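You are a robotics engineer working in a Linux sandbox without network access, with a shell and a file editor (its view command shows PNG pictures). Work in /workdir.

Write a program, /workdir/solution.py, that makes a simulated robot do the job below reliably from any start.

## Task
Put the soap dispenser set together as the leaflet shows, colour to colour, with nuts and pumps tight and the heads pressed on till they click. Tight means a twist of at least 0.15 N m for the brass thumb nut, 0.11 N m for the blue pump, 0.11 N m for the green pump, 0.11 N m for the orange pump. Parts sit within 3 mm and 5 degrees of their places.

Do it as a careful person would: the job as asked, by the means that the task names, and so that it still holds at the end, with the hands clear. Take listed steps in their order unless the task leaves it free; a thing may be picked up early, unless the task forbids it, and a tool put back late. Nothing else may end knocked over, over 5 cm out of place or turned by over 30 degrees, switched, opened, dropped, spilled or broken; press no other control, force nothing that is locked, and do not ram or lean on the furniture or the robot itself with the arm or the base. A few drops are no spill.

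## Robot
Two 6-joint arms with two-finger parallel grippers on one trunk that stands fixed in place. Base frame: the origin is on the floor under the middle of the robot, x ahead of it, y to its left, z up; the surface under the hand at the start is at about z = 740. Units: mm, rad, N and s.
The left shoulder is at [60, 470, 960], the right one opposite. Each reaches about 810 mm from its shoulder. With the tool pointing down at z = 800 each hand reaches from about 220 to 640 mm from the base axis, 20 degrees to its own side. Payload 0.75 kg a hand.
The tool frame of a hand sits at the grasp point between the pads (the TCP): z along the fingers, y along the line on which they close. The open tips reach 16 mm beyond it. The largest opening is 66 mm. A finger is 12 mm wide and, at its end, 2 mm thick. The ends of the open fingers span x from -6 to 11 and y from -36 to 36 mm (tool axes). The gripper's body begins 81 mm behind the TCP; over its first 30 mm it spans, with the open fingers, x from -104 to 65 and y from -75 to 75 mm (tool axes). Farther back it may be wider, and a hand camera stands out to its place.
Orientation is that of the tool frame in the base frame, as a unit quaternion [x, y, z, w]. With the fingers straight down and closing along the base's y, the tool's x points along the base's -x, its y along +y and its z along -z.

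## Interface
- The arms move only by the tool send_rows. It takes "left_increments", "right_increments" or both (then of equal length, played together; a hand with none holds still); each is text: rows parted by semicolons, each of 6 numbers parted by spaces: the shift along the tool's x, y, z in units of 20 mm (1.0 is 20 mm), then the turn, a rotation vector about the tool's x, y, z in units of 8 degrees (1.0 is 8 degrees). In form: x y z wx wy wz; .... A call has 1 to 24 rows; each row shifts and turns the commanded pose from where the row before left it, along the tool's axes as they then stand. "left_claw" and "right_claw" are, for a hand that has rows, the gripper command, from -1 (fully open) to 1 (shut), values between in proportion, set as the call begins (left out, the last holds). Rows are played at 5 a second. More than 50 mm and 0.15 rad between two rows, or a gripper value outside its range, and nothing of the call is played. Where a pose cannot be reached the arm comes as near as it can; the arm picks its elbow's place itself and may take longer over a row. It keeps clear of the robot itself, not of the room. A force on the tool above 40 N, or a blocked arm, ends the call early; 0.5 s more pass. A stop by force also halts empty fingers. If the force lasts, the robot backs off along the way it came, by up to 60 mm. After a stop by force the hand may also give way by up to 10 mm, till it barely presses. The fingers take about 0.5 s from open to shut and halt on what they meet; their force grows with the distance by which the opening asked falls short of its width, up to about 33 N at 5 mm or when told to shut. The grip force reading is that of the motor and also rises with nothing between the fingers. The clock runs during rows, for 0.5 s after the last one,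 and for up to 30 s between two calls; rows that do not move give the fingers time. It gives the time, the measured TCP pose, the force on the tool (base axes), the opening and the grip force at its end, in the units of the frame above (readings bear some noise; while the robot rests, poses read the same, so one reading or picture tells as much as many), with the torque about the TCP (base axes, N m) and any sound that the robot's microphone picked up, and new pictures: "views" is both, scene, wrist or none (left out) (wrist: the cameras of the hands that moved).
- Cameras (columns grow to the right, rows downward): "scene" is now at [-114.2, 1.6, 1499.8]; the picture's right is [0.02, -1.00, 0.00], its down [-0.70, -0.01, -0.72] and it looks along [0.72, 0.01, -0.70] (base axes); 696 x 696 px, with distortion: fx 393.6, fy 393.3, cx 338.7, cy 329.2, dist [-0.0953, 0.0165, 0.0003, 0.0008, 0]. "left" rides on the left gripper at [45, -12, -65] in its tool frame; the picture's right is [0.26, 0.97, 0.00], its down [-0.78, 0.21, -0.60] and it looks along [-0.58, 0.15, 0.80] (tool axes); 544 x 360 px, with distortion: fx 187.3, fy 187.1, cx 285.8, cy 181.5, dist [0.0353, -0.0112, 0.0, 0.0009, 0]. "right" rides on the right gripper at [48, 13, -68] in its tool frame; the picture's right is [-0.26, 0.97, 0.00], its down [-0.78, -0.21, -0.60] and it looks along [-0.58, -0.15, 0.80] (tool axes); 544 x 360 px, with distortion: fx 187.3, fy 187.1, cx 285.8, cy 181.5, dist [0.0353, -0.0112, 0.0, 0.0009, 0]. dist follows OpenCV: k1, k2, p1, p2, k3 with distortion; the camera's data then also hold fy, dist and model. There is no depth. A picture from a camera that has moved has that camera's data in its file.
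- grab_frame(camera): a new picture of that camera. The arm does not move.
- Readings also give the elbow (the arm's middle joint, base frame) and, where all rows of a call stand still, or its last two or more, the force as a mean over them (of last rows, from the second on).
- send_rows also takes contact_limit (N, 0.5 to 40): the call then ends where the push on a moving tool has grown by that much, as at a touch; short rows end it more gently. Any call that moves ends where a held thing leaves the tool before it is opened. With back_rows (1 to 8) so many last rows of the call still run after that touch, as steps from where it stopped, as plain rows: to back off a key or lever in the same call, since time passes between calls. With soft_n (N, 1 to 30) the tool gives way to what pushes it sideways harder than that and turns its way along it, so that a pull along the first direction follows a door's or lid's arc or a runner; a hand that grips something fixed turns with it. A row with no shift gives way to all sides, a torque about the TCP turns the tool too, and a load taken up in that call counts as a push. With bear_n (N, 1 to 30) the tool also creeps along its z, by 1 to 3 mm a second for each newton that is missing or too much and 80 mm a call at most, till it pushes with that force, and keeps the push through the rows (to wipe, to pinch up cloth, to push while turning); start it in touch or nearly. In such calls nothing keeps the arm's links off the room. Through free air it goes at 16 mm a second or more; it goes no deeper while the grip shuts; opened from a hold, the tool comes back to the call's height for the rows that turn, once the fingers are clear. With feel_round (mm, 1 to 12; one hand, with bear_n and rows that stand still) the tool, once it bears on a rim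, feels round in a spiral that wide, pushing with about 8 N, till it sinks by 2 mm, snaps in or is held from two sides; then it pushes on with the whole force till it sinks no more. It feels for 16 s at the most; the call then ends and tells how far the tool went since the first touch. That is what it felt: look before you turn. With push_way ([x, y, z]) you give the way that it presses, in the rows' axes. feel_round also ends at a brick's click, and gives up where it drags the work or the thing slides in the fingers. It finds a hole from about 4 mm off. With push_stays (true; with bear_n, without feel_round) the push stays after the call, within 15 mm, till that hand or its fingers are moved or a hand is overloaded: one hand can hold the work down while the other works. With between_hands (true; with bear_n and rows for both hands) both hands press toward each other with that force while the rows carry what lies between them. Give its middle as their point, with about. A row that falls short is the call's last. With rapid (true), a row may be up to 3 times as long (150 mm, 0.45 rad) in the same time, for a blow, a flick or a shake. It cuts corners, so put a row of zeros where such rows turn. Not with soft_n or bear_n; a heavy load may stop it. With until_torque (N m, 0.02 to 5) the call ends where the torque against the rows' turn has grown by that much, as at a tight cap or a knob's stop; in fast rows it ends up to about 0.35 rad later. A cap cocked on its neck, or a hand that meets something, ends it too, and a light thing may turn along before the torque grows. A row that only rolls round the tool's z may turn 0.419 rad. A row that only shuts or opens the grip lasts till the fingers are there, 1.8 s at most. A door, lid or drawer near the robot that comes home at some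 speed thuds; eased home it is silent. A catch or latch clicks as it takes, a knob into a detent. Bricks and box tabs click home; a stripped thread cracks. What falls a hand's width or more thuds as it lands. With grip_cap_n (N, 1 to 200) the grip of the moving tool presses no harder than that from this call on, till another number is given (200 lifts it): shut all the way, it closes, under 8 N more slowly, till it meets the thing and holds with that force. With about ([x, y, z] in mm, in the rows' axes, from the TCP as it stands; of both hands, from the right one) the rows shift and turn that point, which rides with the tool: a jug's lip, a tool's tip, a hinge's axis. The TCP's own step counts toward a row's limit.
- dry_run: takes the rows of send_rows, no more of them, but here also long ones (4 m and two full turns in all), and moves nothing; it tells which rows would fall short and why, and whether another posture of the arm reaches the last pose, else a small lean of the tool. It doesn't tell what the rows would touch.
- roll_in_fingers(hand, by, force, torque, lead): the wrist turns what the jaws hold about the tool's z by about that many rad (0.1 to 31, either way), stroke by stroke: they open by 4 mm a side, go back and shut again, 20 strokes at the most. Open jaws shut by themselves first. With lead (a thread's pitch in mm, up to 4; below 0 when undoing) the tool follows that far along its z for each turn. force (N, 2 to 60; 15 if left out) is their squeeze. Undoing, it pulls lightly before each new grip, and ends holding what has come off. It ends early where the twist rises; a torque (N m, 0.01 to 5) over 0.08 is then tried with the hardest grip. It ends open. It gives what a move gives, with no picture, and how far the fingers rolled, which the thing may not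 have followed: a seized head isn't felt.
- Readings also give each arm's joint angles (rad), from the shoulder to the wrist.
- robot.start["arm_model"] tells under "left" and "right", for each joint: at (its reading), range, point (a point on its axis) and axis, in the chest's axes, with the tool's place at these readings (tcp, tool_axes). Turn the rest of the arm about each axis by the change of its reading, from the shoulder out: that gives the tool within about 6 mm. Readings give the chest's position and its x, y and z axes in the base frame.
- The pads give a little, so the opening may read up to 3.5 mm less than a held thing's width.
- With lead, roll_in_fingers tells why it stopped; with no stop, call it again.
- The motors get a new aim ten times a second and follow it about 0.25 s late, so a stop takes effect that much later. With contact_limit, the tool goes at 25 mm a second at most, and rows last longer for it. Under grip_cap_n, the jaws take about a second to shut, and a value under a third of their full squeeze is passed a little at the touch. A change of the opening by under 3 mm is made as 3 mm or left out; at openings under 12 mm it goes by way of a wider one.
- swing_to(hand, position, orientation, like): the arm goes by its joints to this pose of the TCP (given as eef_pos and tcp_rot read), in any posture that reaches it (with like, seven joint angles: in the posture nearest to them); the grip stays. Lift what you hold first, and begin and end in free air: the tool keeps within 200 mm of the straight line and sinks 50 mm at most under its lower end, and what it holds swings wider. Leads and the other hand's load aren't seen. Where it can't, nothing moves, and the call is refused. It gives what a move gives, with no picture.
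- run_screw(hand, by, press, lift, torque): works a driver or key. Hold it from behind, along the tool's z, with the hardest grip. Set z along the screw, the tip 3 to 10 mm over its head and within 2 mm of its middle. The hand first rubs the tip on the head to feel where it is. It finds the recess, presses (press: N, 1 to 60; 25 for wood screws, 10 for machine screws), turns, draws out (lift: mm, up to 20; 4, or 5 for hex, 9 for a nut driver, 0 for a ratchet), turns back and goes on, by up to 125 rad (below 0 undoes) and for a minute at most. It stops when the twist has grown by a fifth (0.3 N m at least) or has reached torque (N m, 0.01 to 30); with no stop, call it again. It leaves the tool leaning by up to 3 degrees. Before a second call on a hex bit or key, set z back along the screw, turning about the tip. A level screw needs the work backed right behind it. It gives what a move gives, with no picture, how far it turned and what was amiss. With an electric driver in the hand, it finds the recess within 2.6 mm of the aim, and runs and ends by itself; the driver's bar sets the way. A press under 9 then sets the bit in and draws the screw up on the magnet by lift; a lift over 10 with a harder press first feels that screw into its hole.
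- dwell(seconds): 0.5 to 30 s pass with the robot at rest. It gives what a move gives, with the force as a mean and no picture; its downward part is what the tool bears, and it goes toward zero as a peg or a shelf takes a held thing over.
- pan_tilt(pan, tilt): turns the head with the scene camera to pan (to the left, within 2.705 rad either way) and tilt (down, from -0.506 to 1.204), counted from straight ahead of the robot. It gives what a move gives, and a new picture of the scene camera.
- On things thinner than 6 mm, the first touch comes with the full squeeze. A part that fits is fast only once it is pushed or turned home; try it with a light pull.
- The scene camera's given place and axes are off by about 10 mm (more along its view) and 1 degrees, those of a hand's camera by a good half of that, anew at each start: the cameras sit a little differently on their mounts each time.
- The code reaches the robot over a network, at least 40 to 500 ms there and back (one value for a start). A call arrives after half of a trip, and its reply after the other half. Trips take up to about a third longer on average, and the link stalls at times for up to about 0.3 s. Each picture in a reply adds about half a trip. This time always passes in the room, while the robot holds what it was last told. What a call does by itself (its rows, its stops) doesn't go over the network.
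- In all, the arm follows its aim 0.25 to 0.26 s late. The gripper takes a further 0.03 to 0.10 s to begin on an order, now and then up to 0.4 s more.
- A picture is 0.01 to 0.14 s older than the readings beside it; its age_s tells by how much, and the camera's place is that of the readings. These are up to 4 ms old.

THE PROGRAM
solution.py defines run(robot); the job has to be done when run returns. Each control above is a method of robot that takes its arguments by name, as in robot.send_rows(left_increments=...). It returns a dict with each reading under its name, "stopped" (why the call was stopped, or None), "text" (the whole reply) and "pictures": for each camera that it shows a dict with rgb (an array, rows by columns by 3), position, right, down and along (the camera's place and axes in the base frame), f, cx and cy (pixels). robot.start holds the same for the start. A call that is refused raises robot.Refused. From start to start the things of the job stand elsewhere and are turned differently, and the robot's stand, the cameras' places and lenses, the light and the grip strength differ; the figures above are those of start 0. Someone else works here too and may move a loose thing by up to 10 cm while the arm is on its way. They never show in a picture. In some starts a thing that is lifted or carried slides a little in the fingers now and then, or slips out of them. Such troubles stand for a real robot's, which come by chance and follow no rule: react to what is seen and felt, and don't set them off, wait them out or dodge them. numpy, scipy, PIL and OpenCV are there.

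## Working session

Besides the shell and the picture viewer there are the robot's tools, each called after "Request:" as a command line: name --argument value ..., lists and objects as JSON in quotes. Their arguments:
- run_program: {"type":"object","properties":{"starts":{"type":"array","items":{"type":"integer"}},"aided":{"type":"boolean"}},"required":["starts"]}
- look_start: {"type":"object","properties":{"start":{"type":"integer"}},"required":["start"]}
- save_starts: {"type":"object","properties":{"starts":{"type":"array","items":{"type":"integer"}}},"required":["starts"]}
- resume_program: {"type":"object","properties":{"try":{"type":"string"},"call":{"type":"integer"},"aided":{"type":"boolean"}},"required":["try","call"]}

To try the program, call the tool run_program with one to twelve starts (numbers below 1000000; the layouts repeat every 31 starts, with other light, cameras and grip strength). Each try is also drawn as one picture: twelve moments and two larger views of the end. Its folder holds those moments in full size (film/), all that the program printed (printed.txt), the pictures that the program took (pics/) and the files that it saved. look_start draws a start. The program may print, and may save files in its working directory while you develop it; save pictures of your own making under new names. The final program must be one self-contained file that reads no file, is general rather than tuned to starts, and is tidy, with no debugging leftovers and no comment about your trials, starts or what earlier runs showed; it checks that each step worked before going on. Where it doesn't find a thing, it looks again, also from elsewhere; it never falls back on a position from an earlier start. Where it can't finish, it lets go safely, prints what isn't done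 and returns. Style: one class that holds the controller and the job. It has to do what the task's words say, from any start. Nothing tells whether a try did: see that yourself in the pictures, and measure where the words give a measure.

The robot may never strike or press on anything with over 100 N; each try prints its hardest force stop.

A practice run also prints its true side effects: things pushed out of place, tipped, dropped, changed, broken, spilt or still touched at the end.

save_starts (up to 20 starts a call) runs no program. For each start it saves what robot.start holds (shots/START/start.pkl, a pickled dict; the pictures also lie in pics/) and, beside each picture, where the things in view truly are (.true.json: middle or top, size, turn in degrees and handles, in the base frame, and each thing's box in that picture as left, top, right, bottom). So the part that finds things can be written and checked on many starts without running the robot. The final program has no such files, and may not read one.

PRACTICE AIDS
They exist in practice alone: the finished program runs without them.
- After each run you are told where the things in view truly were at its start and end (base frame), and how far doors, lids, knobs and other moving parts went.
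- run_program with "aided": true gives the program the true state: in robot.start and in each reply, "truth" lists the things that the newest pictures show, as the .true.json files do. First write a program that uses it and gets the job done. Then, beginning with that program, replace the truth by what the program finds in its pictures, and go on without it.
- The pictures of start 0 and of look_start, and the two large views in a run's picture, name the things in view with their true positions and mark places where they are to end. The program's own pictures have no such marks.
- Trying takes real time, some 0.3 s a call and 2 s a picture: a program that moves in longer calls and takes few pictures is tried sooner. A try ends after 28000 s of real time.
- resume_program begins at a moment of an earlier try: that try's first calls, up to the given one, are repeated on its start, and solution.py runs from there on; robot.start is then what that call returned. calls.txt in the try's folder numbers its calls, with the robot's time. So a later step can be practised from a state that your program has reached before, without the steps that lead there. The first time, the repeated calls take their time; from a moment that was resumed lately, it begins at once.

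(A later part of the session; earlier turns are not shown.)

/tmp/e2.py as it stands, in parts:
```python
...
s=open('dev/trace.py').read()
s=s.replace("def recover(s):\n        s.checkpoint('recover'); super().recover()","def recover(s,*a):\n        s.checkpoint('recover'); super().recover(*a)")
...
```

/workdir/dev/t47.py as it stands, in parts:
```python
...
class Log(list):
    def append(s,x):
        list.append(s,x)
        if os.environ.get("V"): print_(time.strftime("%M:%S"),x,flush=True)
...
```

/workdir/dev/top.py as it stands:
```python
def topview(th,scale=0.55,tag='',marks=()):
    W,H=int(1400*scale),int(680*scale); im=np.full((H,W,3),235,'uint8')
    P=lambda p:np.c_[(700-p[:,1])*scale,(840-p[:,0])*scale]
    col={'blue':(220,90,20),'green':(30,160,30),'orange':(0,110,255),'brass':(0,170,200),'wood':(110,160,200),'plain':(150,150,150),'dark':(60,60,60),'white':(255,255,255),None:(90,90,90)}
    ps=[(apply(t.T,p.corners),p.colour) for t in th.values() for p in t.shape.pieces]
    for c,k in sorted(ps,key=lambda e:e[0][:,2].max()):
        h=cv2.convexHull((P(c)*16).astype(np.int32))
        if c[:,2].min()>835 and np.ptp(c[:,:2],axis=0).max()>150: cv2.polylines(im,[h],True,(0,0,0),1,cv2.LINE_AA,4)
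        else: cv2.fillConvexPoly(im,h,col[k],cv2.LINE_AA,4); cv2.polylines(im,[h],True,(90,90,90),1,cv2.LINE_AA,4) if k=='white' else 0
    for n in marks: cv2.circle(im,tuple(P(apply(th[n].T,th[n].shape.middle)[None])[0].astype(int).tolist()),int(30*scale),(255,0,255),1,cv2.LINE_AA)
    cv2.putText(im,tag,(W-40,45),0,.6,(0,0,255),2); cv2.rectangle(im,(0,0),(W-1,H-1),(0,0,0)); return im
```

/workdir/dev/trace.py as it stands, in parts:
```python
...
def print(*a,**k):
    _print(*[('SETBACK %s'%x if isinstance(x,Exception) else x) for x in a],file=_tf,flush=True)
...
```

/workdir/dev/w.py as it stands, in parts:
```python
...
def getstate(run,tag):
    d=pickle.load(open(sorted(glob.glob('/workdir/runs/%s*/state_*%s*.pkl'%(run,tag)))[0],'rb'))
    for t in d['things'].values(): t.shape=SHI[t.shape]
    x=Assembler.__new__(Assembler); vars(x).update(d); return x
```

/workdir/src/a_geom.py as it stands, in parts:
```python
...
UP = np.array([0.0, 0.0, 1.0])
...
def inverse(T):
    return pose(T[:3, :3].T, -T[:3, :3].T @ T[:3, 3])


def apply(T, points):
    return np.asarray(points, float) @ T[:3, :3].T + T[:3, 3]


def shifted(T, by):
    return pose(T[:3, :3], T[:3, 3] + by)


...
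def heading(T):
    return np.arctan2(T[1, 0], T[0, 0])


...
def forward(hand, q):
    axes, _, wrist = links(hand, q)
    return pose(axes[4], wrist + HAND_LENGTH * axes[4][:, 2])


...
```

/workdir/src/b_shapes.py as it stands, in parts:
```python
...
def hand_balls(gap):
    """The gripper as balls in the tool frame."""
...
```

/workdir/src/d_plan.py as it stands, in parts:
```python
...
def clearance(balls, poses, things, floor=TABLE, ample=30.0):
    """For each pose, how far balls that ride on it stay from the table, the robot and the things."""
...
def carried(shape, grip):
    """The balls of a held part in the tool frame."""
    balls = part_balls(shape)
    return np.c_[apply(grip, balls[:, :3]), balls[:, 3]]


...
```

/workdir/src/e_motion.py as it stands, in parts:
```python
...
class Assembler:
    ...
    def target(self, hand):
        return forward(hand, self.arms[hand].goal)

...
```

View /workdir/v/m.png

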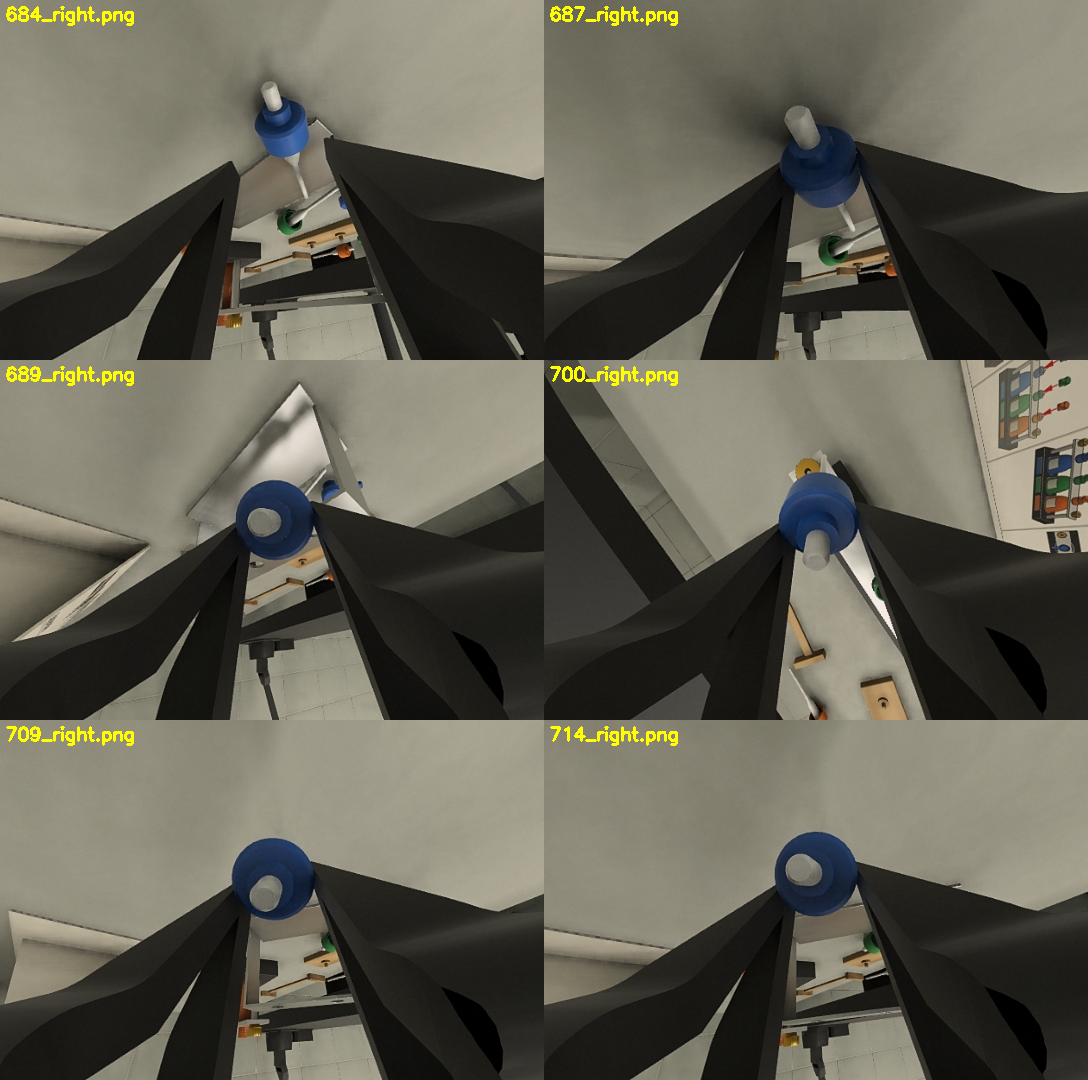

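```bash
cd /workdir && cat src/d_plan.py
```

```text
# ----------------------------------------------------------------- planning

# How far forward and up the hands must keep from the robot's deck, and from the columns of its shoulders.
DECK, COLUMN, COLUMN_HALF_WIDTH = (172.0, 831.0), (160.0, 901.0), 49.0
PARKED = np.array([-0.2, -0.25, 1.6, 0.0, 1.4, 0.0])
STANDOFF, SLACK = 45.0, 12.0
DETOUR, ONWARD_UNKNOWN = 3.0, 25.0
SYMMETRY = {"bottle": 180, "bar": 180, "nut": 10, "pump": 10, "head": 360, "holder": 180, "stand": 360}
LIFT = {"bottle": 45.0, "bar": 45.0, "nut": 30.0, "pump": 115.0, "head": 30.0}
TURNED_WIDTH = {"nut": 24, "pump": 30, "head": 26}
# Degrees by which the camera's side of the hand dips, and what that costs in fitting.
# The foot of a long part drops out of the picture, and a pump's own collar can hide the neck.
VIEWS = {"pump": ((-50, -44, 0, 30, 37, 41, 180), (0.5, 2.5, 2.5, 0, 0, 7, 20)),
         "bottle": ((-60, -48, -35, 10, 33, 45, 60), (20, 5, 2, 0, 0, 4, 20)),
         "bar": ((-45, 0, 28, 45), (2, 0, 0, 4)), None: ((-40, 10, 45, 180), (4, 0, 0, 20))}
# Other ways than upright in which a part may be laid down, while it is being turned over.
HALFWAY = {"nut": RESTING["nut"][2:], "head": [RESTING["head"][2]] + [pose(rot_x(side * np.pi / 2), 14 * UP) for side in (1, -1)]}
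# Raking: the fingers' gap, the height from which they are set down, their push (N) on top of a part, and how far it goes.
RAKE = Record(gap=12, hover=4.0, push=6.0, distances=(30, 60, 110, 180))
SWEEP = np.array([1.1, 1.0, 0.8, 0.6, 0.7, 0.3])


def clearance(balls, poses, things, floor=TABLE, ample=30.0):
    """For each pose, how far balls that ride on it stay from the table, the robot and the things."""
    points = balls[:, :3] @ poses[:, :3, :3].transpose(0, 2, 1) + poses[:, None, :3, 3]
    radii = balls[:, 3]
    x, y, z = np.moveaxis(points, -1, 0)
    deck = np.maximum(x - DECK[0], z - DECK[1])
    column = np.maximum(np.maximum(x - COLUMN[0], z - COLUMN[1]), np.abs(np.abs(y) - SHOULDER["left"][1]) - COLUMN_HALF_WIDTH)
    free = np.minimum((np.minimum(z - floor, np.minimum(deck, column)) - radii).min(1), ample)
    low, high = points.min(1) - radii.max() - ample, points.max(1) + radii.max() + ample
    for thing in things:
        corners = apply(thing.T, thing.shape.corners)
        near = np.flatnonzero((low < corners.max(0)).all(1) & (high > corners.min(0)).all(1) & (free > -4))
        local = apply(inverse(thing.T), points[near])
        outside = np.maximum(thing.shape.low - local, local - thing.shape.high).max(2)
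        row, ball = np.nonzero(outside - radii < free[near, None])
        if len(row):
            gaps = np.min([distance_to(piece, local[row, ball]) for piece in thing.shape.pieces], 0)
            np.minimum.at(free, near[row], gaps - radii[ball])
    return free


def grasp(spot, azimuth, tilt, roll, depth=0.0, side=0.0):
    """The tool's pose in a part's frame, from angles in degrees; the pads meet at the spot."""
    axes = rot_z(np.radians(azimuth)) @ rot_x(np.radians(side)) @ tool_axes(0, *np.radians([tilt, roll]))
    return pose(axes, np.array(spot, float) - axes @ (PAD - [0, 0, depth]))


def carried(shape, grip):
    """The balls of a held part in the tool frame."""
    balls = part_balls(shape)
    return np.c_[apply(grip, balls[:, :3]), balls[:, 3]]


def awkwardness(q):
    """A cost of postures near full stretch, a straight wrist or a joint's end; infinite where out of reach."""
    margin = np.minimum(q - JOINT_LOW, JOINT_HIGH - q)[..., 3:].min(-1)
    cost = (8 * np.maximum(1.0 - q[..., 2], 0) + 60 * np.maximum(0.6 - q[..., 2], 0) + 6 * np.maximum(q[..., 2] - 2.45, 0)
            + 25 * np.maximum(q[..., 1] - 1.1, 0) + 8 * np.maximum(0.35 - np.abs(q[..., 4]), 0)
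            + 15 * np.maximum(0.2 - margin, 0) + 0.6 * (q[..., 4] < 0) + 0.1 * np.abs(q[..., 3]) + 0.05 * np.abs(q[..., 5]))
    return np.nan_to_num(cost, nan=np.inf)


def rate(hand, poses, balls, things, floor=TABLE, least=1.5, near=None):
    """The best posture for each tool pose, and a cost that is infinite where it is out of reach or not free."""
    options = postures(hand, poses)
    costs = awkwardness(options)
    if near is not None:
        costs += 0.3 * np.nan_to_num(np.abs(options - near)[..., 3:].sum(-1))
    row, flip = np.arange(len(poses)), costs.argmin(1)
    cost = costs[row, flip]
    able = np.flatnonzero(np.isfinite(cost))
    for some in np.split(able, np.arange(500, len(able), 500)) if len(able) and things is not None else ():
        room = clearance(balls, poses[some], things, floor)
        cost[some] += np.where(room < least, np.inf, 15 / np.maximum(room + 1, 1))
    return options[row, flip], cost


def raised(hand, q, rise):
    """A posture like q with the tool higher up, and nearer to the shoulder if it has to be."""
    T = forward(hand, q)
    inward = unit((SHOULDER[hand] - T[:3, 3]) * [1, 1, 0])
    for share in (0, 0.3, 0.7):
        path = joint_path(hand, straight(T, shifted(T, rise * (UP + share * inward)), 25), q)
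        if path and path[-1][2] > min(q[2], 0.6):
            return path[-1]
    return np.maximum(q - [0, rise / 450, 0, 0, 0, 0], JOINT_LOW)


def route(hand, start, goal, balls, things, floor=TABLE):
    """Postures to swing through from one to another, no higher than need be; None if there is no free way."""
    def room(stops):
        steps = [np.linspace(a, b, int(np.abs((b - a) * SWEEP).max() / 0.04) + 2) for a, b in zip(stops, stops[1:])]
        return clearance(balls, np.array([forward(hand, q) for q in np.vstack(steps)]), things, floor).min()

    needs = [min(room([q, q]) - 2, 20) for q in (start, goal)]
    if room([start, goal]) >= min(needs) and (min(needs) >= 16 or np.abs(goal - start).max() < 0.3):
        return [goal]
    ends = [[], []]
    for rise in (30, 60, 100, 150, 210, 280):
        for side, q in enumerate((start, goal)):
            high = raised(hand, q, rise)
            if room([q, high]) >= needs[side]:
                ends[side].append(high)
        for way in ([*ends[0][-1:], goal], [*ends[1][-1:], goal], [*ends[0][-1:], *ends[1][-1:], goal]):
            high = ([start] * (len(way) < 3) + way)[:2 + (len(way) < 3)]
            if len(way) > 1 and room([start] + way) >= min(needs) and room(high) >= 16:
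                return way
    return None


def way_out(hand, q, balls, things, ways, tolerance=1.0):
    """Of ways, each a list of shifts from the tool's pose at q, the one with most room.

    It has to end under the open sky, and may be tighter than its start by a tolerance. None if there is no such way.
    """
    T = forward(hand, q)
    least = min(clearance(balls, T[None], things)[0], 2.0) - tolerance
    best, most = None, -np.inf
    for rank, shifts in enumerate(ways):
        stops = [T] + [shifted(T, shift) for shift in shifts]
        above = clearance(balls, np.array([shifted(stops[-1], rise * UP) for rise in range(0, 121, 20)]), things)
        if above[0] < 6 or above.min() < 2 or 0.3 * min(above[0], 18) + 7 - 0.1 * rank < most:
            continue
        poses = [step for a, b in zip(stops, stops[1:]) for step in straight(a, b, 7)]
        path = joint_path(hand, poses, q)
        room = clearance(balls, np.array(poses), things) if path else None
        if path and room.min() >= least:
            worth = (np.minimum(room, 6).mean() + np.minimum(room, 1).min() + 0.3 * min(above[0], 18) - 0.1 * rank
                     - 8 * max(0.55 - np.min(path, 0)[2], 0))
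            if worth > most:
                best, most = Record(stops=stops[1:], q=path[-1]), worth
    return best


def ways_back(T):
    """Ways for an empty hand to come to a grasp or to leave it."""
    back = -STANDOFF * T[:3, 2]
    return [[back, back + 25 * UP], [back], [back, 2 * back], [back, back + 60 * UP], [back, 3 * back],
            [back, back + 110 * UP], [back / 2, back / 2 + 60 * UP]]


def ways_up(T):
    """Ways to take a part from where it lies."""
    level = [np.array([np.cos(a), np.sin(a), 0]) for a in np.arange(0, 6.2, np.pi / 4)]
    return ([[50 * UP], [130 * UP], [15 * UP, 15 * UP - 70 * T[:3, 2]], [4 * UP, 4 * UP - 110 * T[:3, 2]]]
            + [[rise * UP, rise * UP + far * way, (rise + 45) * UP + far * way]
               for rise in (6, 45) for far in (25, 70, 120) for way in level])


def aimed_at(target, distance, azimuths, tilts, rolls):
    """Tool poses that point at a target, from angles in degrees."""
    axes = [tool_axes(*np.radians([a, t, r])) for a in azimuths for t in tilts for r in rolls]
    return np.array([pose(R, target - distance * R[:, 2]) for R in axes])


def grasp_rows(kind):
    """The grasps of a kind of thing. Those that can't fit a part serve to fetch it out of a tight place."""
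    def family(spot, width, cost, tilts, azimuths=(0,), skews=(0,), sides=(0,), depths=(0,), fits=-1, wider=0):
        return [Record(pose=grasp(spot, azimuth, tilt, roll + skew, depth, side), width=width, fits=tilt <= fits,
                       opening=width + SLACK + wider + abs(skew) // 4,
                       cost=cost + abs(skew) / 12 + abs(side) / 8 - depth / 3)
                for azimuth in azimuths for tilt in tilts for roll in (0, 180)
                for skew in skews for side in sides for depth in depths]

    def either_way(*azimuths):
        return sorted({(sign * azimuth + half) % 360 for azimuth in azimuths for sign in (1, -1) for half in (0, 180)})

    if kind == "holder":
        return [row for y in (103, -103) for z in (45, 60) for row in family((-8, y, z), 4, 0, range(35, 86, 5), wider=6)]
    if kind == "stand":
        return [row for y in POSTS for row in family((0, y, 80), 13, 0, range(40, 81, 10), range(0, 360, 15), wider=6)]
    if kind == "bottle":
        return family((0, 0, 109), 22, 0, range(0, 121, 10), range(0, 180, 10), fits=90)
    if kind == "bar":
        return [row for y in (0, -15, 15) for tilt in range(0, 46, 3)
                for row in family((0, y, 3), 42, abs(y) / 5 + tilt / 40, [tilt], [90], depths=(0, -5.5), fits=90)]
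    if kind == "nut":
        return (family((0, 0, 12), 24, 0, range(0, 181, 5), fits=90)
                + family((0, 0, 12), 24, 1, range(20, 56, 5), skews=(-36, -24, -12, 12, 24, 36), depths=(-3,))
                + family((0, 0, 12), 24, 1, range(125, 181, 10), depths=(-4.5,)))
    if kind == "pump":
        across = range(35, 146, 10)
        return (family((0, 0, 9), 30, 0, range(30, 151, 6), fits=90) + family((0, 0, -10), 12, 1.5, across)
                + family((0, 0, 9), 30, 1.5, across, skews=(-28, -14, 14, 28)) + family((0, 0, 35), 8, 5, across)
                + [row for z in (-38, -60, -86) for row in family((0, 0, z), 4, 2 - z / 25, across, skews=range(-40, 41, 20))])
    cap, spout, steep = (0, 0, 17), (25, 0, 18.2), [*range(0, 56, 10), *range(130, 181, 10)]
    return ([row for skew in (0, 10, 20)
             for row in family(cap, 26, skew / 20, range(0, 181, 10), either_way(skew), depths=(0, -3.5), fits=90)]
            + family(cap, 26, 1, steep, either_way(0, 15, 30), sides=(-24, -12, 12, 24), depths=(-1.5,), wider=2)
            + family(cap, 26, 3, steep, either_way(33, 46), depths=(0, -3.5), wider=12)
            + family((11.2, 0, 18), 48, 5, steep, either_way(90, 75), depths=(-2,))
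            + family(spout, 10, 4, steep, either_way(0, 15, 30), depths=(-3,), wider=2)
            + family((0, 0, 5), 16, 0, [*range(110, 150, 5), *range(150, 181, 10)], either_way(60, 75, 90))
            + family((23, 0, 18.2), 6, -8, [0], range(-30, 211, 15), sides=[90], depths=(0, -2.5), fits=90))


def table_of(kind, rows):
    """Grasps as arrays, each in all the turns that leave the thing the same.

    For fitting, those cost least in which the camera looks past the part at what lies below it;
    that counts as far as the fingers close along a level line.
    """
    spins = np.array([pose(rot_z(np.radians(turn))) for turn in range(0, 360, SYMMETRY[kind])])
    poses, widths, openings, costs, fits = (np.array([vars(row)[key] for row in rows])
                                            for key in ("pose", "width", "opening", "cost", "fits"))
    camera_dip = np.degrees(np.arctan2(-poses[:, 2, 0], -poses[:, 2, 2]))
    level = np.hypot(poses[:, 2, 0], poses[:, 2, 2])
    fitting = np.where(fits, level * np.interp(camera_dip, *VIEWS.get(kind, VIEWS[None])), np.inf)
    return Record(poses=spins[None] @ poses[:, None], widths=widths, openings=openings, costs=costs, fitting=fitting)


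@lru_cache(maxsize=None)
def grasp_table(kind):
    """The grasps of a kind of thing that the open hand can take up."""
    aloft = Record(shape=next(shape for shape in SHAPES.values() if shape.kind == kind), T=pose(None, (2000, 0, 2000)))

    def room(row, gap, *backs):
        poses = np.array([aloft.T @ row.pose @ pose(None, -back * UP) for back in backs])
        return clearance(hand_balls(gap), poses, [aloft]).min()

    return table_of(kind, [row for row in grasp_rows(kind) if room(row, row.opening, 0, 10, 25) > 1.5
                           and (row.opening > row.width + SLACK or room(row, row.width, 0) > 1.5 * row.fits - 2.5)])


def hold_costs(hand, table, T, things, lift=12.0, extra=0.0, near=None):
    """Cost and posture of each grasp of a thing at a pose, with room to draw back and lift. Without things, by reach."""
    tools = T @ table.poses
    cost, q = np.full(tools.shape[:2], np.inf), np.zeros(tools.shape[:2] + (6,))
    corners = np.array([(x, y, z, 1) for x, side, z in ((-110, 18, -98), (62, 20, -74), (0, 70, -80)) for y in (side, -side)])
    able = ((tools[..., 2, :] @ corners.T).min(-1) > TABLE + 8) & np.isfinite(table.costs + extra)[:, None]
    for z, half, outer in ((16, 4, 1), (-42, 22, 26)):
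        lowest = tools[..., 2, :] @ (2.5, 0, z, 1) - half * np.abs(tools[..., 2, 0])
        able &= lowest - (table.openings[:, None] / 2 + outer) * np.abs(tools[..., 2, 1]) > TABLE + 1
    for opening in np.unique(table.openings[able.any(1)]):
        some = able & (table.openings == opening)[:, None]
        q[some], cost[some] = rate(hand, tools[some], hand_balls(opening), things, near=near)
        for away in () if things is None else (tools @ pose(None, -25 * UP), pose(None, lift * UP) @ tools):
            some &= np.isfinite(cost)
            if some.any():
                cost[some] = 0.75 * cost[some] + 0.25 * rate(hand, away[some], hand_balls(opening), things, least=0.5)[1]
    row, spin = np.arange(len(cost)), cost.argmin(1)
    return cost[row, spin] + extra, q[row, spin]


def pick_cost(shape, T, things):
    table = grasp_table(shape.kind)
    return min(hold_costs(hand, table, T, things, extra=table.costs)[0].min() for hand in HANDS)


def fitting_costs(shape, goals, things):
    """For each hand and grasp, the cost of fitting a part at the best of its goals, given as (cost, pose)."""
    table = grasp_table(shape.kind)
    return {hand: table.costs + np.min([cost + hold_costs(hand, table, T, things, LIFT[shape.kind], table.fitting)[0]
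                                        for cost, T in goals], 0) for hand in HANDS}


def free_places(shape, T, things, area):
    """Poses in which a part that is at T could be laid down, each with a cost: the roomiest of every patch of the table."""
    spots = level_grid(*WORKSPACE, TABLE, 35).reshape(-1, 3)
    spots = spots[(spots[:, :2] @ area[:, :2].T + area[:, 2]).max(1) < 0]
    places = []
    for rest in RESTING[shape.kind][:1] + [rest for rest in HALFWAY.get(shape.kind, ()) if lean(T) > 45 or lean(rest) < 45]:
        turns = np.radians(np.arange(0, SYMMETRY[shape.kind] if rest[2, 2] > 0.99 else 360, 45))
        poses = np.array([pose(rot_z(turn), spot) @ rest for spot in spots for turn in turns])
        room = clearance(part_balls(shape), poses, things, floor=0, ample=60)
        patches = {(*poses[k, :2, 3] // (70 if len(turns) > 1 else 35), k % len(turns)): k for k in np.argsort(room)}
        wobbly = 10 < lean(rest) < 45
        places += [((60 - room[k]) / 30 + wobbly, poses[k]) for k in patches.values() if room[k] > 14]
    return places


def stopovers(shape, places, holds, fittings, things):
    """Of places to lay a part down, some that one of the holds can reach, with the cost of fitting it from there."""
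    table = grasp_table(shape.kind)

    def there(place, among):
        return min(hold_costs(hand, grasps, place, among, extra=extra)[0].min() for hand, grasps, extra in holds)

    def onward(place, among):
        return min(ONWARD_UNKNOWN, *(hold_costs(hand, table, place, among, extra=fittings[hand])[0].min() for hand in HANDS))

    rough = [(there(place, None), cost, place) for cost, place in places]
    rough = sorted((entry for entry in rough if np.isfinite(entry[0])), key=lambda entry: sum(entry[:2]) + onward(entry[2], None))
    free = (entry for entry in rough[:24] + rough[24:120:3] + rough[120::2] if np.isfinite(there(entry[2], things)))
    return [(cost + onward(place, things), place) for _, cost, place in islice(free, 40)]


def moves_of(hand, table, costs, q, T):
    return [Record(cost=costs[k], hand=hand, q=q[k], T=T, width=table.widths[k], opening=table.openings[k],
                   fits=np.isfinite(table.fitting[k])) for k in np.flatnonzero(np.isfinite(costs))]


def pick_moves(shape, T, goals, things, later, area):
    """Ways to take a part toward its goals. With later things given, it is only to be set aside for that time."""
    table = grasp_table(shape.kind)
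    picks = {hand: hold_costs(hand, table, T, things) for hand in HANDS}
    fittings = fitting_costs(shape, goals, later or things)
    moves = [move for hand, (costs, q) in picks.items() if not later
             for move in moves_of(hand, table, costs + fittings[hand], q, T)]
    holds = [(hand, table, costs + table.costs) for hand, (costs, _) in picks.items() if np.isfinite(costs).any()]
    if holds and shape is not BAR and not any(move.cost < DETOUR + 3 for move in moves):
        stops = stopovers(shape, free_places(shape, T, things + (later or []), area), holds, fittings, later or things)
        for hand, _, extra in holds if stops else ():
            costs = np.min([cost + hold_costs(hand, table, place, things, 40, extra)[0] for cost, place in stops], 0)
            moves += moves_of(hand, table, DETOUR + costs, picks[hand][1], T)
    return moves


def put_moves(hand, hold, goals, things, lift, extra=0.0):
    """Ways to bring a part that is in a hold to one of its goals."""
    moves = []
    for cost, T in goals:
        costs, q = hold_costs(hand, hold, T, things, lift, cost + extra)
        moves += moves_of(hand, hold, costs, q, forward(hand, q[0]) @ inverse(hold.poses[0, 0]))
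    return moves


def turn_moves(shape, T, angles, things):
    """Ways to turn an upright part in one stroke, by as much as can be of one of some angles.

    A head's spout doesn't show against its pump to a camera that is well in front of it.
    """
    table = grasp_table(shape.kind)
    rows = np.flatnonzero(np.isfinite(table.fitting) & (table.widths == TURNED_WIDTH[shape.kind]))
    rows, spins = (index.ravel() for index in np.meshgrid(rows, np.arange(0, table.poses.shape[1], 2)))
    grasps = table.poses[rows, spins]
    in_front = np.maximum(grasps[:, 0] @ MOUNTS["left"][:, 3] - 58, 0) * (shape.kind == "head")
    slant = table.costs[rows] + 1.5 / np.maximum(-grasps[:, 2, 2], 0.01) ** 2 + in_front / 5
    moves = []
    for hand, angle in ((hand, angle) for hand in HANDS for angle in angles):
        turns = np.linspace(0, angle, int(abs(angle) / 0.17) + 2)
        tools = T @ np.array([pose(rot_z(turn)) for turn in turns])[:, None] @ grasps
        q = postures(hand, tools.reshape(-1, 4, 4)).reshape(len(turns), -1, 2, 6)
        costs = awkwardness(q)
        steps = np.cumprod((costs < 5) & (np.abs(np.diff(q, axis=0, prepend=q[:1])).max(-1) < 0.45), 0).sum(0)
        worst = np.take_along_axis(np.maximum.accumulate(costs), np.maximum(steps - 1, 0)[None], 0)[0]
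        rough = slant[:, None] + worst + 2.5 * np.abs(angle - turns[steps - 1]) / max(abs(angles[0]) / 4, 0.6)
        rough[steps < 2] = np.inf
        for k, flip in zip(*np.unravel_index(np.argsort(rough, None)[:60], rough.shape)):
            room = clearance(hand_balls(table.openings[rows[k]]), tools[:steps[k, flip], k], things) if steps[k, flip] else []
            free = int(np.cumprod(np.array(room) > 2).sum())
            if free > 1:
                short = abs(turns[steps[k, flip] - 1] - turns[free - 1]) / max(abs(angles[0]) / 4, 0.6)
                moves.append(Record(cost=rough[k, flip] + 2.5 * short + 10 / room[:free].min(), hand=hand, T=T,
                                    q=q[0, k, flip], width=table.widths[rows[k]], opening=table.openings[rows[k]],
                                    fits=True, angle=turns[free - 1]))
    return moves


def first_free(moves, shape, things, lifted=True):
    """The first of the moves whose grasp can be got at and, if it is to be lifted, left again with the thing."""
    for move in moves[:150]:
        tool = forward(move.hand, move.q)
        move.grasp = inverse(move.T) @ tool
        move.entry = way_out(move.hand, move.q, hand_balls(move.opening), things + [Record(shape=shape, T=move.T)],
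                             ways_back(tool))
        if move.entry and lifted:
            laden = np.vstack([hand_balls(move.width), carried(shape, inverse(move.grasp))])
            move.lift = way_out(move.hand, move.q, laden, things, ways_up(tool))
        if move.entry and (not lifted or move.lift):
            return move
    return None


def sweeps_clear(fixture, goal, things):
    """Whether a fixture that is dragged to a goal keeps off the things that don't ride on it."""
    away = pose(None, (1000, 0, 0))
    backs = np.array([away @ inverse(T) for T in [fixture.T] + straight(fixture.T, goal, 12)])
    for thing in things:
        if not rides_on(fixture, thing):
            room = clearance(part_balls(thing.shape), backs @ thing.T, [Record(shape=fixture.shape, T=away)], floor=-99)
            if room.min() < min(room[0] - 1, 4):
                return False
    return True


def rides_on(fixture, thing):
    return ground([fixture], apply(thing.T, thing.shape.middle)) > TABLE


def pulled_by_post(T, post, way):
    """Where the stand ends if one of its posts is pulled: it slides lengthwise, and swings about its other half."""
    lever = 1.45 * post * T[:3, 1]
    turn = np.cross(lever, way)[2] / (lever @ lever)
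    return shifted(turned_about(T, apply(T, (0, post, 0)) - lever, turn), (way @ T[:3, 1]) * T[:3, 1])


def drag_goals(fixture, far):
    """Poses to which a fixture can be dragged by going so far."""
    T, ways = fixture.T, ring(far, far, 0, sides=12)
    if fixture.shape is STAND:
        return [pulled_by_post(T, post, way) for post in POSTS for way in ways]
    return [nudged(T, np.r_[way, 0, 0, turn]) for way in ways for turn in np.radians([0, 20, -20, 40, -40])]


def drag_moves(fixture, goal, things):
    """Grasps with which an arm can drag a fixture to a goal."""
    table = grasp_table(fixture.shape.kind)
    pulls = np.linalg.norm(table.poses[:, 0, :, 3] @ (goal - fixture.T).T, axis=1)
    idle = np.where((fixture.shape is STAND) & (pulls < 0.7 * pulls.max()), np.inf, 0)
    moves = []
    for hand in HANDS:
        costs, q = hold_costs(hand, table, fixture.T, things, extra=idle)
        for move in sorted(moves_of(hand, table, costs, q, fixture.T), key=lambda move: move.cost)[:25]:
            hold = inverse(fixture.T) @ forward(hand, move.q)
            poses = [T @ hold for T in straight(fixture.T, goal, 12)]
            path = joint_path(hand, poses, move.q)
            room = clearance(hand_balls(move.opening), np.array(poses), things).min()
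            if path and room > 4:
                move.cost += awkwardness(np.array(path)).max() + 15 / room
                moves.append(move)
    return moves


def rake_ways(shape, T, things):
    """Shifts over the table, each with a cost, after which a part can be gripped."""
    ways = []
    for way in (way for far in RAKE.distances for way in ring(far, far, 0)):
        room = clearance(part_balls(shape), np.array([T] + straight(T, shifted(T, way), 8)), things, floor=0)
        if room.min() > min(room[0] - 1, 4):
            ways.append((pick_cost(shape, shifted(T, way), things) + np.linalg.norm(way) / 30 + 15 / max(room[-1], 3), way))
    return sorted((entry for entry in ways if np.isfinite(entry[0])), key=lambda entry: entry[0])[:20]


def rake_moves(shape, T, things):
    """Ways to shift a part with the fingertips: set down behind it, or where there is no room for that, on top of it."""
    corners = apply(T, np.vstack([piece.corners for piece in shape.coloured]))
    middle, (foot, top), balls = apply(T, shape.middle), np.sort(corners[:, 2])[[0, -1]], hand_balls(RAKE.gap)
    tools = aimed_at(np.zeros(3), 0, range(0, 360, 15), range(0, 76, 15), range(-180, 180, 15))
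    tips = tools[:, :3, :3] @ finger_ends(RAKE.gap).corners.T
    lowest = tips[:, 2:] < tips[:, 2:].min(2, keepdims=True) + 1.5
    tools[:, :3, 3] = np.r_[middle[:2], top + RAKE.hover] - (tips * lowest).sum(2) / lowest.sum(2)
    moves, ways, part = [], rake_ways(shape, T, things), Record(shape=shape, T=T)
    for hand in HANDS:
        costs = rate(hand, tools, balls, things, least=3)[1]
        able = tools[np.argsort(costs)[:min(np.isfinite(costs).sum(), 200)]]
        for cost, way in ways if len(able) else ():
            behind = (((corners - middle) @ unit(way)).min() - 12) * unit(way) + (foot + 5 - top) * UP
            for extra, start, stroke, push in ((0, behind, way + 8 * unit(way), 0), (4, -5 * unit(way), way, RAKE.push)):
                q, first = rate(hand, pose(None, start) @ able, balls, things + [part])
                worst = np.max([first] + [rate(hand, pose(None, start + share * stroke - RAKE.hover * UP) @ able, balls,
                                               things, near=q[:, None])[1] for share in (0, 0.3, 0.6, 1)], 0)
                moves += [Record(cost=cost + extra + worst[k], hand=hand, q=q[k], T=T, opening=RAKE.gap, way=stroke, push=push)
                          for k in np.argsort(worst)[:6] if np.isfinite(worst[k])]
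    return moves
```

```bash
cd /workdir && sed -n 1,141p src/b_shapes.py; cat dev/w.py
```

```text
# ------------------------------------------------------ the set and the hand

TABLE = 740.0
COLOURS = ("blue", "green", "orange")
WELLS = {"blue": 85.0, "green": 0.0, "orange": -85.0}
POSTS = (143.0, -143.0)
WELL_FLOOR, POST_TOP, STUD_TOP = 10.0, 107.0, 125.5


def shape(kind, colour, pieces, holes=(), blank=None):
    corners = np.vstack([piece.corners for piece in pieces])
    coloured = [piece for piece in pieces if piece.colour == colour]
    middle = np.average([piece.centre for piece in coloured], 0, [piece.half.prod() for piece in coloured])
    return Record(kind=kind, colour=colour, pieces=pieces, holes=holes, blank=blank, corners=corners,
                  low=corners.min(0), high=corners.max(0), coloured=coloured, middle=middle)


def bottle_shape(colour):
    return shape("bottle", colour, [
        lathe([(0, 23, 33.7), (5, 23.3, 34.6), (56, 23.3, 34.6), (64, 22.6, 32), (72, 21.2, 28.4)], colour, sides=32),
        lathe([(72, 21.2, 28.4), (79, 19.1, 24.3), (86, 16.4, 19.3)], colour, sides=32),
        lathe([(86, 16.4, 19.3), (96, 11.2, 11.2)], colour, sides=32),
        lathe([(96, 11), (120, 11)], colour)], blank=box((-25, 25), (-22, 22), (12, 52), None))


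def pump_shape(colour):
    return shape("pump", colour, [
        lathe([(0, 15), (18, 15)], colour), lathe([(18, 7.5), (26, 7.5)], colour, sides=16),
        lathe([(26, 4), (38, 4)], "plain", sides=16), lathe([(-30, 2), (-18.6, 6), (0, 6)], "plain", sides=16),
        lathe([(-98, 2), (-30, 2)], "plain", sides=12)])


def head_shape(colour):
    spout = [(x, side * half, z) for x, half in ((8, 7.3), (35.5, 3)) for side in (1, -1) for z in (15, 21.5)]
    return shape("head", colour, [lathe([(13, 13), (21.3, 13), (23, 11.2)], colour),
                                  lathe([(0, 8), (13, 8)], colour, sides=16), convex(spout, colour)])


BOTTLES = {colour: bottle_shape(colour) for colour in COLOURS}
PUMPS = {colour: pump_shape(colour) for colour in COLOURS}
HEADS = {colour: head_shape(colour) for colour in COLOURS}
NUT = shape("nut", "brass", [lathe([(6, 12), (17, 12)], "brass"), lathe([(0, 7.6), (6, 7.6)], "brass", sides=16)],
            [(0, 0, 17, 2.9), (0, 0, 0, 2.9)])
STAND = shape("stand", "dark", [box((-42.5, 42.5), (-160, 160), (0, 30), "dark")]
              + [lathe([(30, 6.5), (POST_TOP, 6.5)], "plain", (0, y), 16) for y in POSTS]
              + [lathe([(POST_TOP, 3), (STUD_TOP, 3)], "plain", (0, y), 12) for y in POSTS])
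BAR = shape("bar", "plain", [box((-21, 21), (-158, 158), (0, 6), "plain")],
            [(0, y, 6, 13) for y in WELLS.values()] + [(0, y, 6, 3.5) for y in POSTS])
REST = shape("rest", "wood", [box((-30, 30), (y - 6, y + 6), (0, 16), "wood") for y in (110, -110)]
             + [box((-6, 6), (-104, 104), (0, 4), "wood")])
PEG_BOARD = shape("peg board", "wood", [box((-30, 30), (-100, 100), (0, 12), "wood")]
                  + [lathe([(12, 7), (24, 3)], None, (0, y), 8) for y in (-65, 0, 65)])
HOLDER = shape("holder", "plain", [box((-20, 20), (-105, 105), (105, 108), "plain"),
                                   box((-40, 40), (-105, 105), (0, 4), "plain")]
               + [box((-20, 20), (y - 2, y + 2), (4, 105), "plain") for y in (103, -103)],
               [(0, y, 108, 7) for y in (-70, 0, 70)])
LEAFLET = shape("leaflet", "white", [convex([(x + dx, y, z) for x, z in ((0, 0), (134, 265)) for dx in (0, 2)
                                             for y in (-210, 210)], "white")])

SHAPES = {"stand": STAND, "neck bar": BAR, "peg board": PEG_BOARD, "pump holder": HOLDER,
          **{f"{colour} bottle": BOTTLES[colour] for colour in COLOURS}, "left nut": NUT, "right nut": NUT,
          **{f"{colour} pump": PUMPS[colour] for colour in COLOURS},
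          **{f"{colour} head": HEADS[colour] for colour in COLOURS}}
SEATS = {"neck bar": (0, POST_TOP), "left nut": (POSTS[0], 119.5), "right nut": (POSTS[1], 119.5),
         **{f"{colour} {kind}": (WELLS[colour], z) for colour in COLOURS
            for kind, z in (("bottle", WELL_FLOOR), ("pump", 120.0), ("head", 150.5))}}
RESTING = {"bar": [pose()],
           "bottle": [pose(), pose(rot_y(np.pi / 2), (0, 0, 23.3))],
           "nut": [pose(), pose(rot_x(np.pi), (0, 0, 17)), pose(rot_y(np.pi / 2), (0, 0, 12))],
           "pump": [pose(rot_y(1.54), (0, 0, 14.8)), pose(rot_y(1.33), (0, 0, 14.6))],
           "head": [pose(), pose(rot_x(np.pi), (0, 0, 23)), pose(rot_y(0.5), (0, 0, 3.9))]
           + [pose(rot_y(0.29) @ rot_x(side * roll), (0, 0, z))
              for roll, z in ((np.pi / 2, 13), (1.19, 7.5)) for side in (1, -1)]}

PAD = np.array([3.0, 0.0, 10.0])
OPEN = 66.0
MOUNTS = {"left": to_pose([47.8, -12.2, -67.4, -0.544, -0.419, 1.263]),
          "right": to_pose([47.8, 12.7, -68.7, -0.448, -0.583, 1.760])}


@lru_cache(maxsize=None)
def stand_with(*parts):
    """The stand as one shape with parts, each given by its name and by how far it has sunk into its seat."""
    return shape("stand", "dark", STAND.pieces + [convex(piece.corners + (0, *SEATS[name]) - sunk * UP, piece.colour)
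                                                  for name, sunk in parts for piece in SHAPES[name].coloured])


def finger_ends(gap):
    """The tapering ends of the fingers, as the hand's camera sees them."""
    corners = [(x, y, z) for z, xs, ys in ((16.85, (-2.2, 7.6), (0.2, 1.45)), (-30, (-17.1, 17.9), (3.8, 20.6)))
               for x in xs for y in ys]
    return shape("fingers", "dark", [convex([(x, side * (gap / 2 + y), z) for x, y, z in corners], "dark")
                                     for side in (1, -1)])


def finger_roots(gap):
    """The rest of the fingers, up to the rounded knuckles below the camera."""
    profiles = (((-22, -29), (20, -29), (27, -45), (-26, -45)),
                ((-26, -45), (27, -45), (34, -52), (35, -57), (32, -64), (-26, -64)))
    return [convex([(x - back, side * (gap / 2 + y), z) for x, z in profile for y, back in ((4.5, 0), (12, 0), (30, 7))], None)
            for profile in profiles for side in (1, -1)]


def filled(x, y, z, radius):
    """Balls (x, y, z, radius) that fill a box."""
    axes = [np.linspace(low + radius, high - radius, max(2, int(np.ceil((high - low) / (1.4 * radius)))))
            if high - low > 2 * radius else [(low + high) / 2] for low, high in (x, y, z)]
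    return [(a, b, c, 1.15 * radius) for a in axes[0] for b in axes[1] for c in axes[2]]


@lru_cache(maxsize=None)
def hand_balls(gap):
    """The gripper as balls in the tool frame."""
    balls = (filled((-38, 32), (-78, 78), (-101, -72), 14.5) + filled((44, 68), (-26, 26), (-94, -68), 12)
             + filled((-118, -40), (-26, 26), (-141, -90), 18) + filled((-42, 42), (-36, 36), (-150, -100), 24)
             + [(0, 0, -175, 36), (0, 0, -205, 36)])
    finger = filled((-28, 32), (4, 32), (-72, -34), 14)
    for z in (15.2, 12, 8.5, 4.5, 0, -5, -11, -18, -26):
        share = (16.5 - z) / 46.5
        radius = max(1.4, 0.8 + 8.5 * share)
        low, high = -2.4 - 15 * share + radius, 7.8 + 11 * share - radius
        finger += [(x, 3.6 * share + radius, z, radius) for x in np.linspace(low, high, 3)]
    return np.array(balls + [(x, side * (gap / 2 + y), z, r) for side in (1, -1) for x, y, z, r in finger])


def part_balls(model):
    """A part as balls in its own frame."""
    balls = []
    for piece in model.pieces:
        radius = max(piece.half.min(), 3.0)
        apart = max(radius, piece.half.max() / 11)
        spans = [np.linspace(-1, 1, int(np.ceil(2 * (half - radius) / apart)) + 1) * (half - radius)
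                 if half > radius + 0.5 else [0.0] for half in piece.half]
        grid = np.array([(x, y, z) for x in spans[0] for y in spans[1] for z in spans[2]])
        if piece.round and len(spans[0]) > 1:
            size = np.abs(grid[:, :2]).max(0)
            grid[:, :2] /= np.maximum(np.linalg.norm(grid[:, :2] / size, axis=1), 1)[:, None]
        balls += [(*(piece.centre + point), radius) for point in grid]
    return np.array(balls)


exec(open('/workdir/dev/off.py').read())
exec(open('/workdir/dev/top.py').read())
def getworld(st):
    Wd=pickle.load(open('/workdir/worlds/%d.pkl'%st,'rb')); th={}
    sh={'stand':STAND,'leaflet':LEAFLET,'neck bar':BAR,'peg board':PEG_BOARD,'pump holder':HOLDER}
    for n,T in Wd.items():
        c=n.split()[0]
        if n in sh: th[n]=Record(shape=sh[n],T=T)
        elif 'nut' in n: th[n]=Record(shape=NUT,T=T)
        elif 'bottle' in n: th[c+' bottle']=Record(shape=BOTTLES[c],T=T)
        elif 'head' in n: th[c+' head']=Record(shape=HEADS[c],T=T)
        else: th[n]=Record(shape=PUMPS[c],T=T)
    a,b=sorted([th.pop('nut1'),th.pop('nut2')],key=lambda t:-t.T[1,3]); th['left nut'],th['right nut']=a,b
    th['rest']=Record(shape=REST,T=up(th['neck bar'].T,-16)); return th
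def goals(th,n):
    T=th['stand'].T@pose(None,(0,*SEATS[n]))
    return [(abs(wrap(a,360))/120,T@pose(rot_z(np.radians(180+a)))) for a in range(0,360,30)] if 'head' in n else [(0,T)]
def desc(m):
    if m is None: return 'NONE'
    tool=forward(m.hand,m.q); return '%s%s %.0f w%d t%d'%(m.hand[0],'' if m.direct else '+',m.cost,m.width,180-lean(tool))
def area_of(th): return ConvexHull([apply(t.T,t.shape.middle)[:2] for n,t in th.items() if n!='leaflet']).equations
SHI={**SHAPES,'leaflet':LEAFLET,'rest':REST}
def getstate(run,tag):
    d=pickle.load(open(sorted(glob.glob('/workdir/runs/%s*/state_*%s*.pkl'%(run,tag)))[0],'rb'))
    for t in d['things'].values(): t.shape=SHI[t.shape]
    x=Assembler.__new__(Assembler); vars(x).update(d); return x
```

```bash
cd /workdir && export OMP_NUM_THREADS=1 OPENBLAS_NUM_THREADS=1; cat > dev/t60.py <<'E'
exec(open('/workdir/dev/w.py').read())
x=getstate('073_start216','01268.7')
a=x.arms['right']; H=x.things['pump holder']; m=a.hold.move
print('holder',H.T[:3,3],np.degrees(heading(H.T)))
P=x.things['blue pump']
for T in (m.T,P.T):
    print('tip local',apply(inverse(H.T),apply(T,(0,0,-98))),'collar',apply(inverse(H.T),apply(T,(0,0,9))))
print('lift',[ (s-forward('right',m.q))[:3,3] for s in m.lift.stops])
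print('tool now',(x.target('right')-forward('right',m.q))[:3,3])
tool=forward('right',m.q)
laden=carried(P.shape,inverse(m.grasp))
for z in range(0,140,10):
    print(z,clearance(laden,shifted(tool,z*UP)[None],[H]), clearance(hand_balls(30),shifted(tool,z*UP)[None],[H]))
E
python dev/t60.py
```

```text
holder [ 516.09 -397.97  738.33] -14.036718904780422
tip local [-30.42 -38.38   6.45] collar [ 62.16 -91.55  13.44]
tip local [-12.54 -48.18  72.01] collar [ 60.54 -91.03 137.37]
lift [array([0., 0., 6.]), array([25.,  0.,  6.]), array([25.,  0., 51.])]
tool now [ -0.31   0.41 131.03]
0 [-3.46] [3.89]
10 [6.54] [13.89]
20 [16.54] [17.84]
30 [23.17] [17.83]
40 [23.17] [18.34]
50 [23.18] [21.4]
60 [23.19] [24.49]
70 [21.27] [24.91]
80 [11.7] [25.41]
90 [1.73] [26.37]
100 [-3.59] [27.34]
110 [6.23] [29.75]
120 [16.22] [30.]
130 [26.17] [30.]
```

```bash
cd /workdir && python - <<'E'
import glob,re,numpy as np
for f in sorted(glob.glob('runs/0[5-7]*/trace.txt')):
    seen=set(); out=[]
    for l in open(f):
        m=re.match(r'\s*(\d+)\s+refit ([a-z ]+?) ([\d.]+)/\S+ d \[.*?\] err \[(.*?)\]',l)
        if m:
            e=np.array(m[4].split(),float)
            if np.linalg.norm(e[:2])>20 and m[2] not in seen and 'nut' not in m[2]:
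                seen.add(m[2]); out.append('%s@%s:%.0f'%(m[2],m[1],np.linalg.norm(e[:2])))
    if out: print(f.split('/')[1],out)
E
```

```text
050_start38 ['stand@582:26']
052_start67 ['blue head@2186:66']
052_start70 ['orange pump@1808:48', 'stand@2514:26']
054_start74 ['blue pump@1278:195']
057_start116 ['orange head@2114:41']
057_start92 ['blue head@1998:31']
061_start104 ['orange bottle@587:112', 'orange pump@860:28']
063_start128 ['green pump@1386:27']
063_start132 ['orange pump@1077:46']
063_start136 ['blue head@2388:55']
064_start135 ['stand@2777:36']
065_start159 ['green pump@341:25']
065_start163 ['orange pump@590:54']
065_start184 ['orange head@2228:83']
067_start160 ['blue head@2080:64']
067_start175 ['green head@1909:69']
067_start178 ['green head@1819:61', 'orange head@1859:35']
068_start176 ['stand@2581:39', 'green pump@2684:155', 'green head@2933:43']
069_start14 ['peg board@673:25']
073_start216 ['green pump@1517:48', 'blue head@1567:72', 'pump holder@2337:26', 'orange head@2398:49']
```

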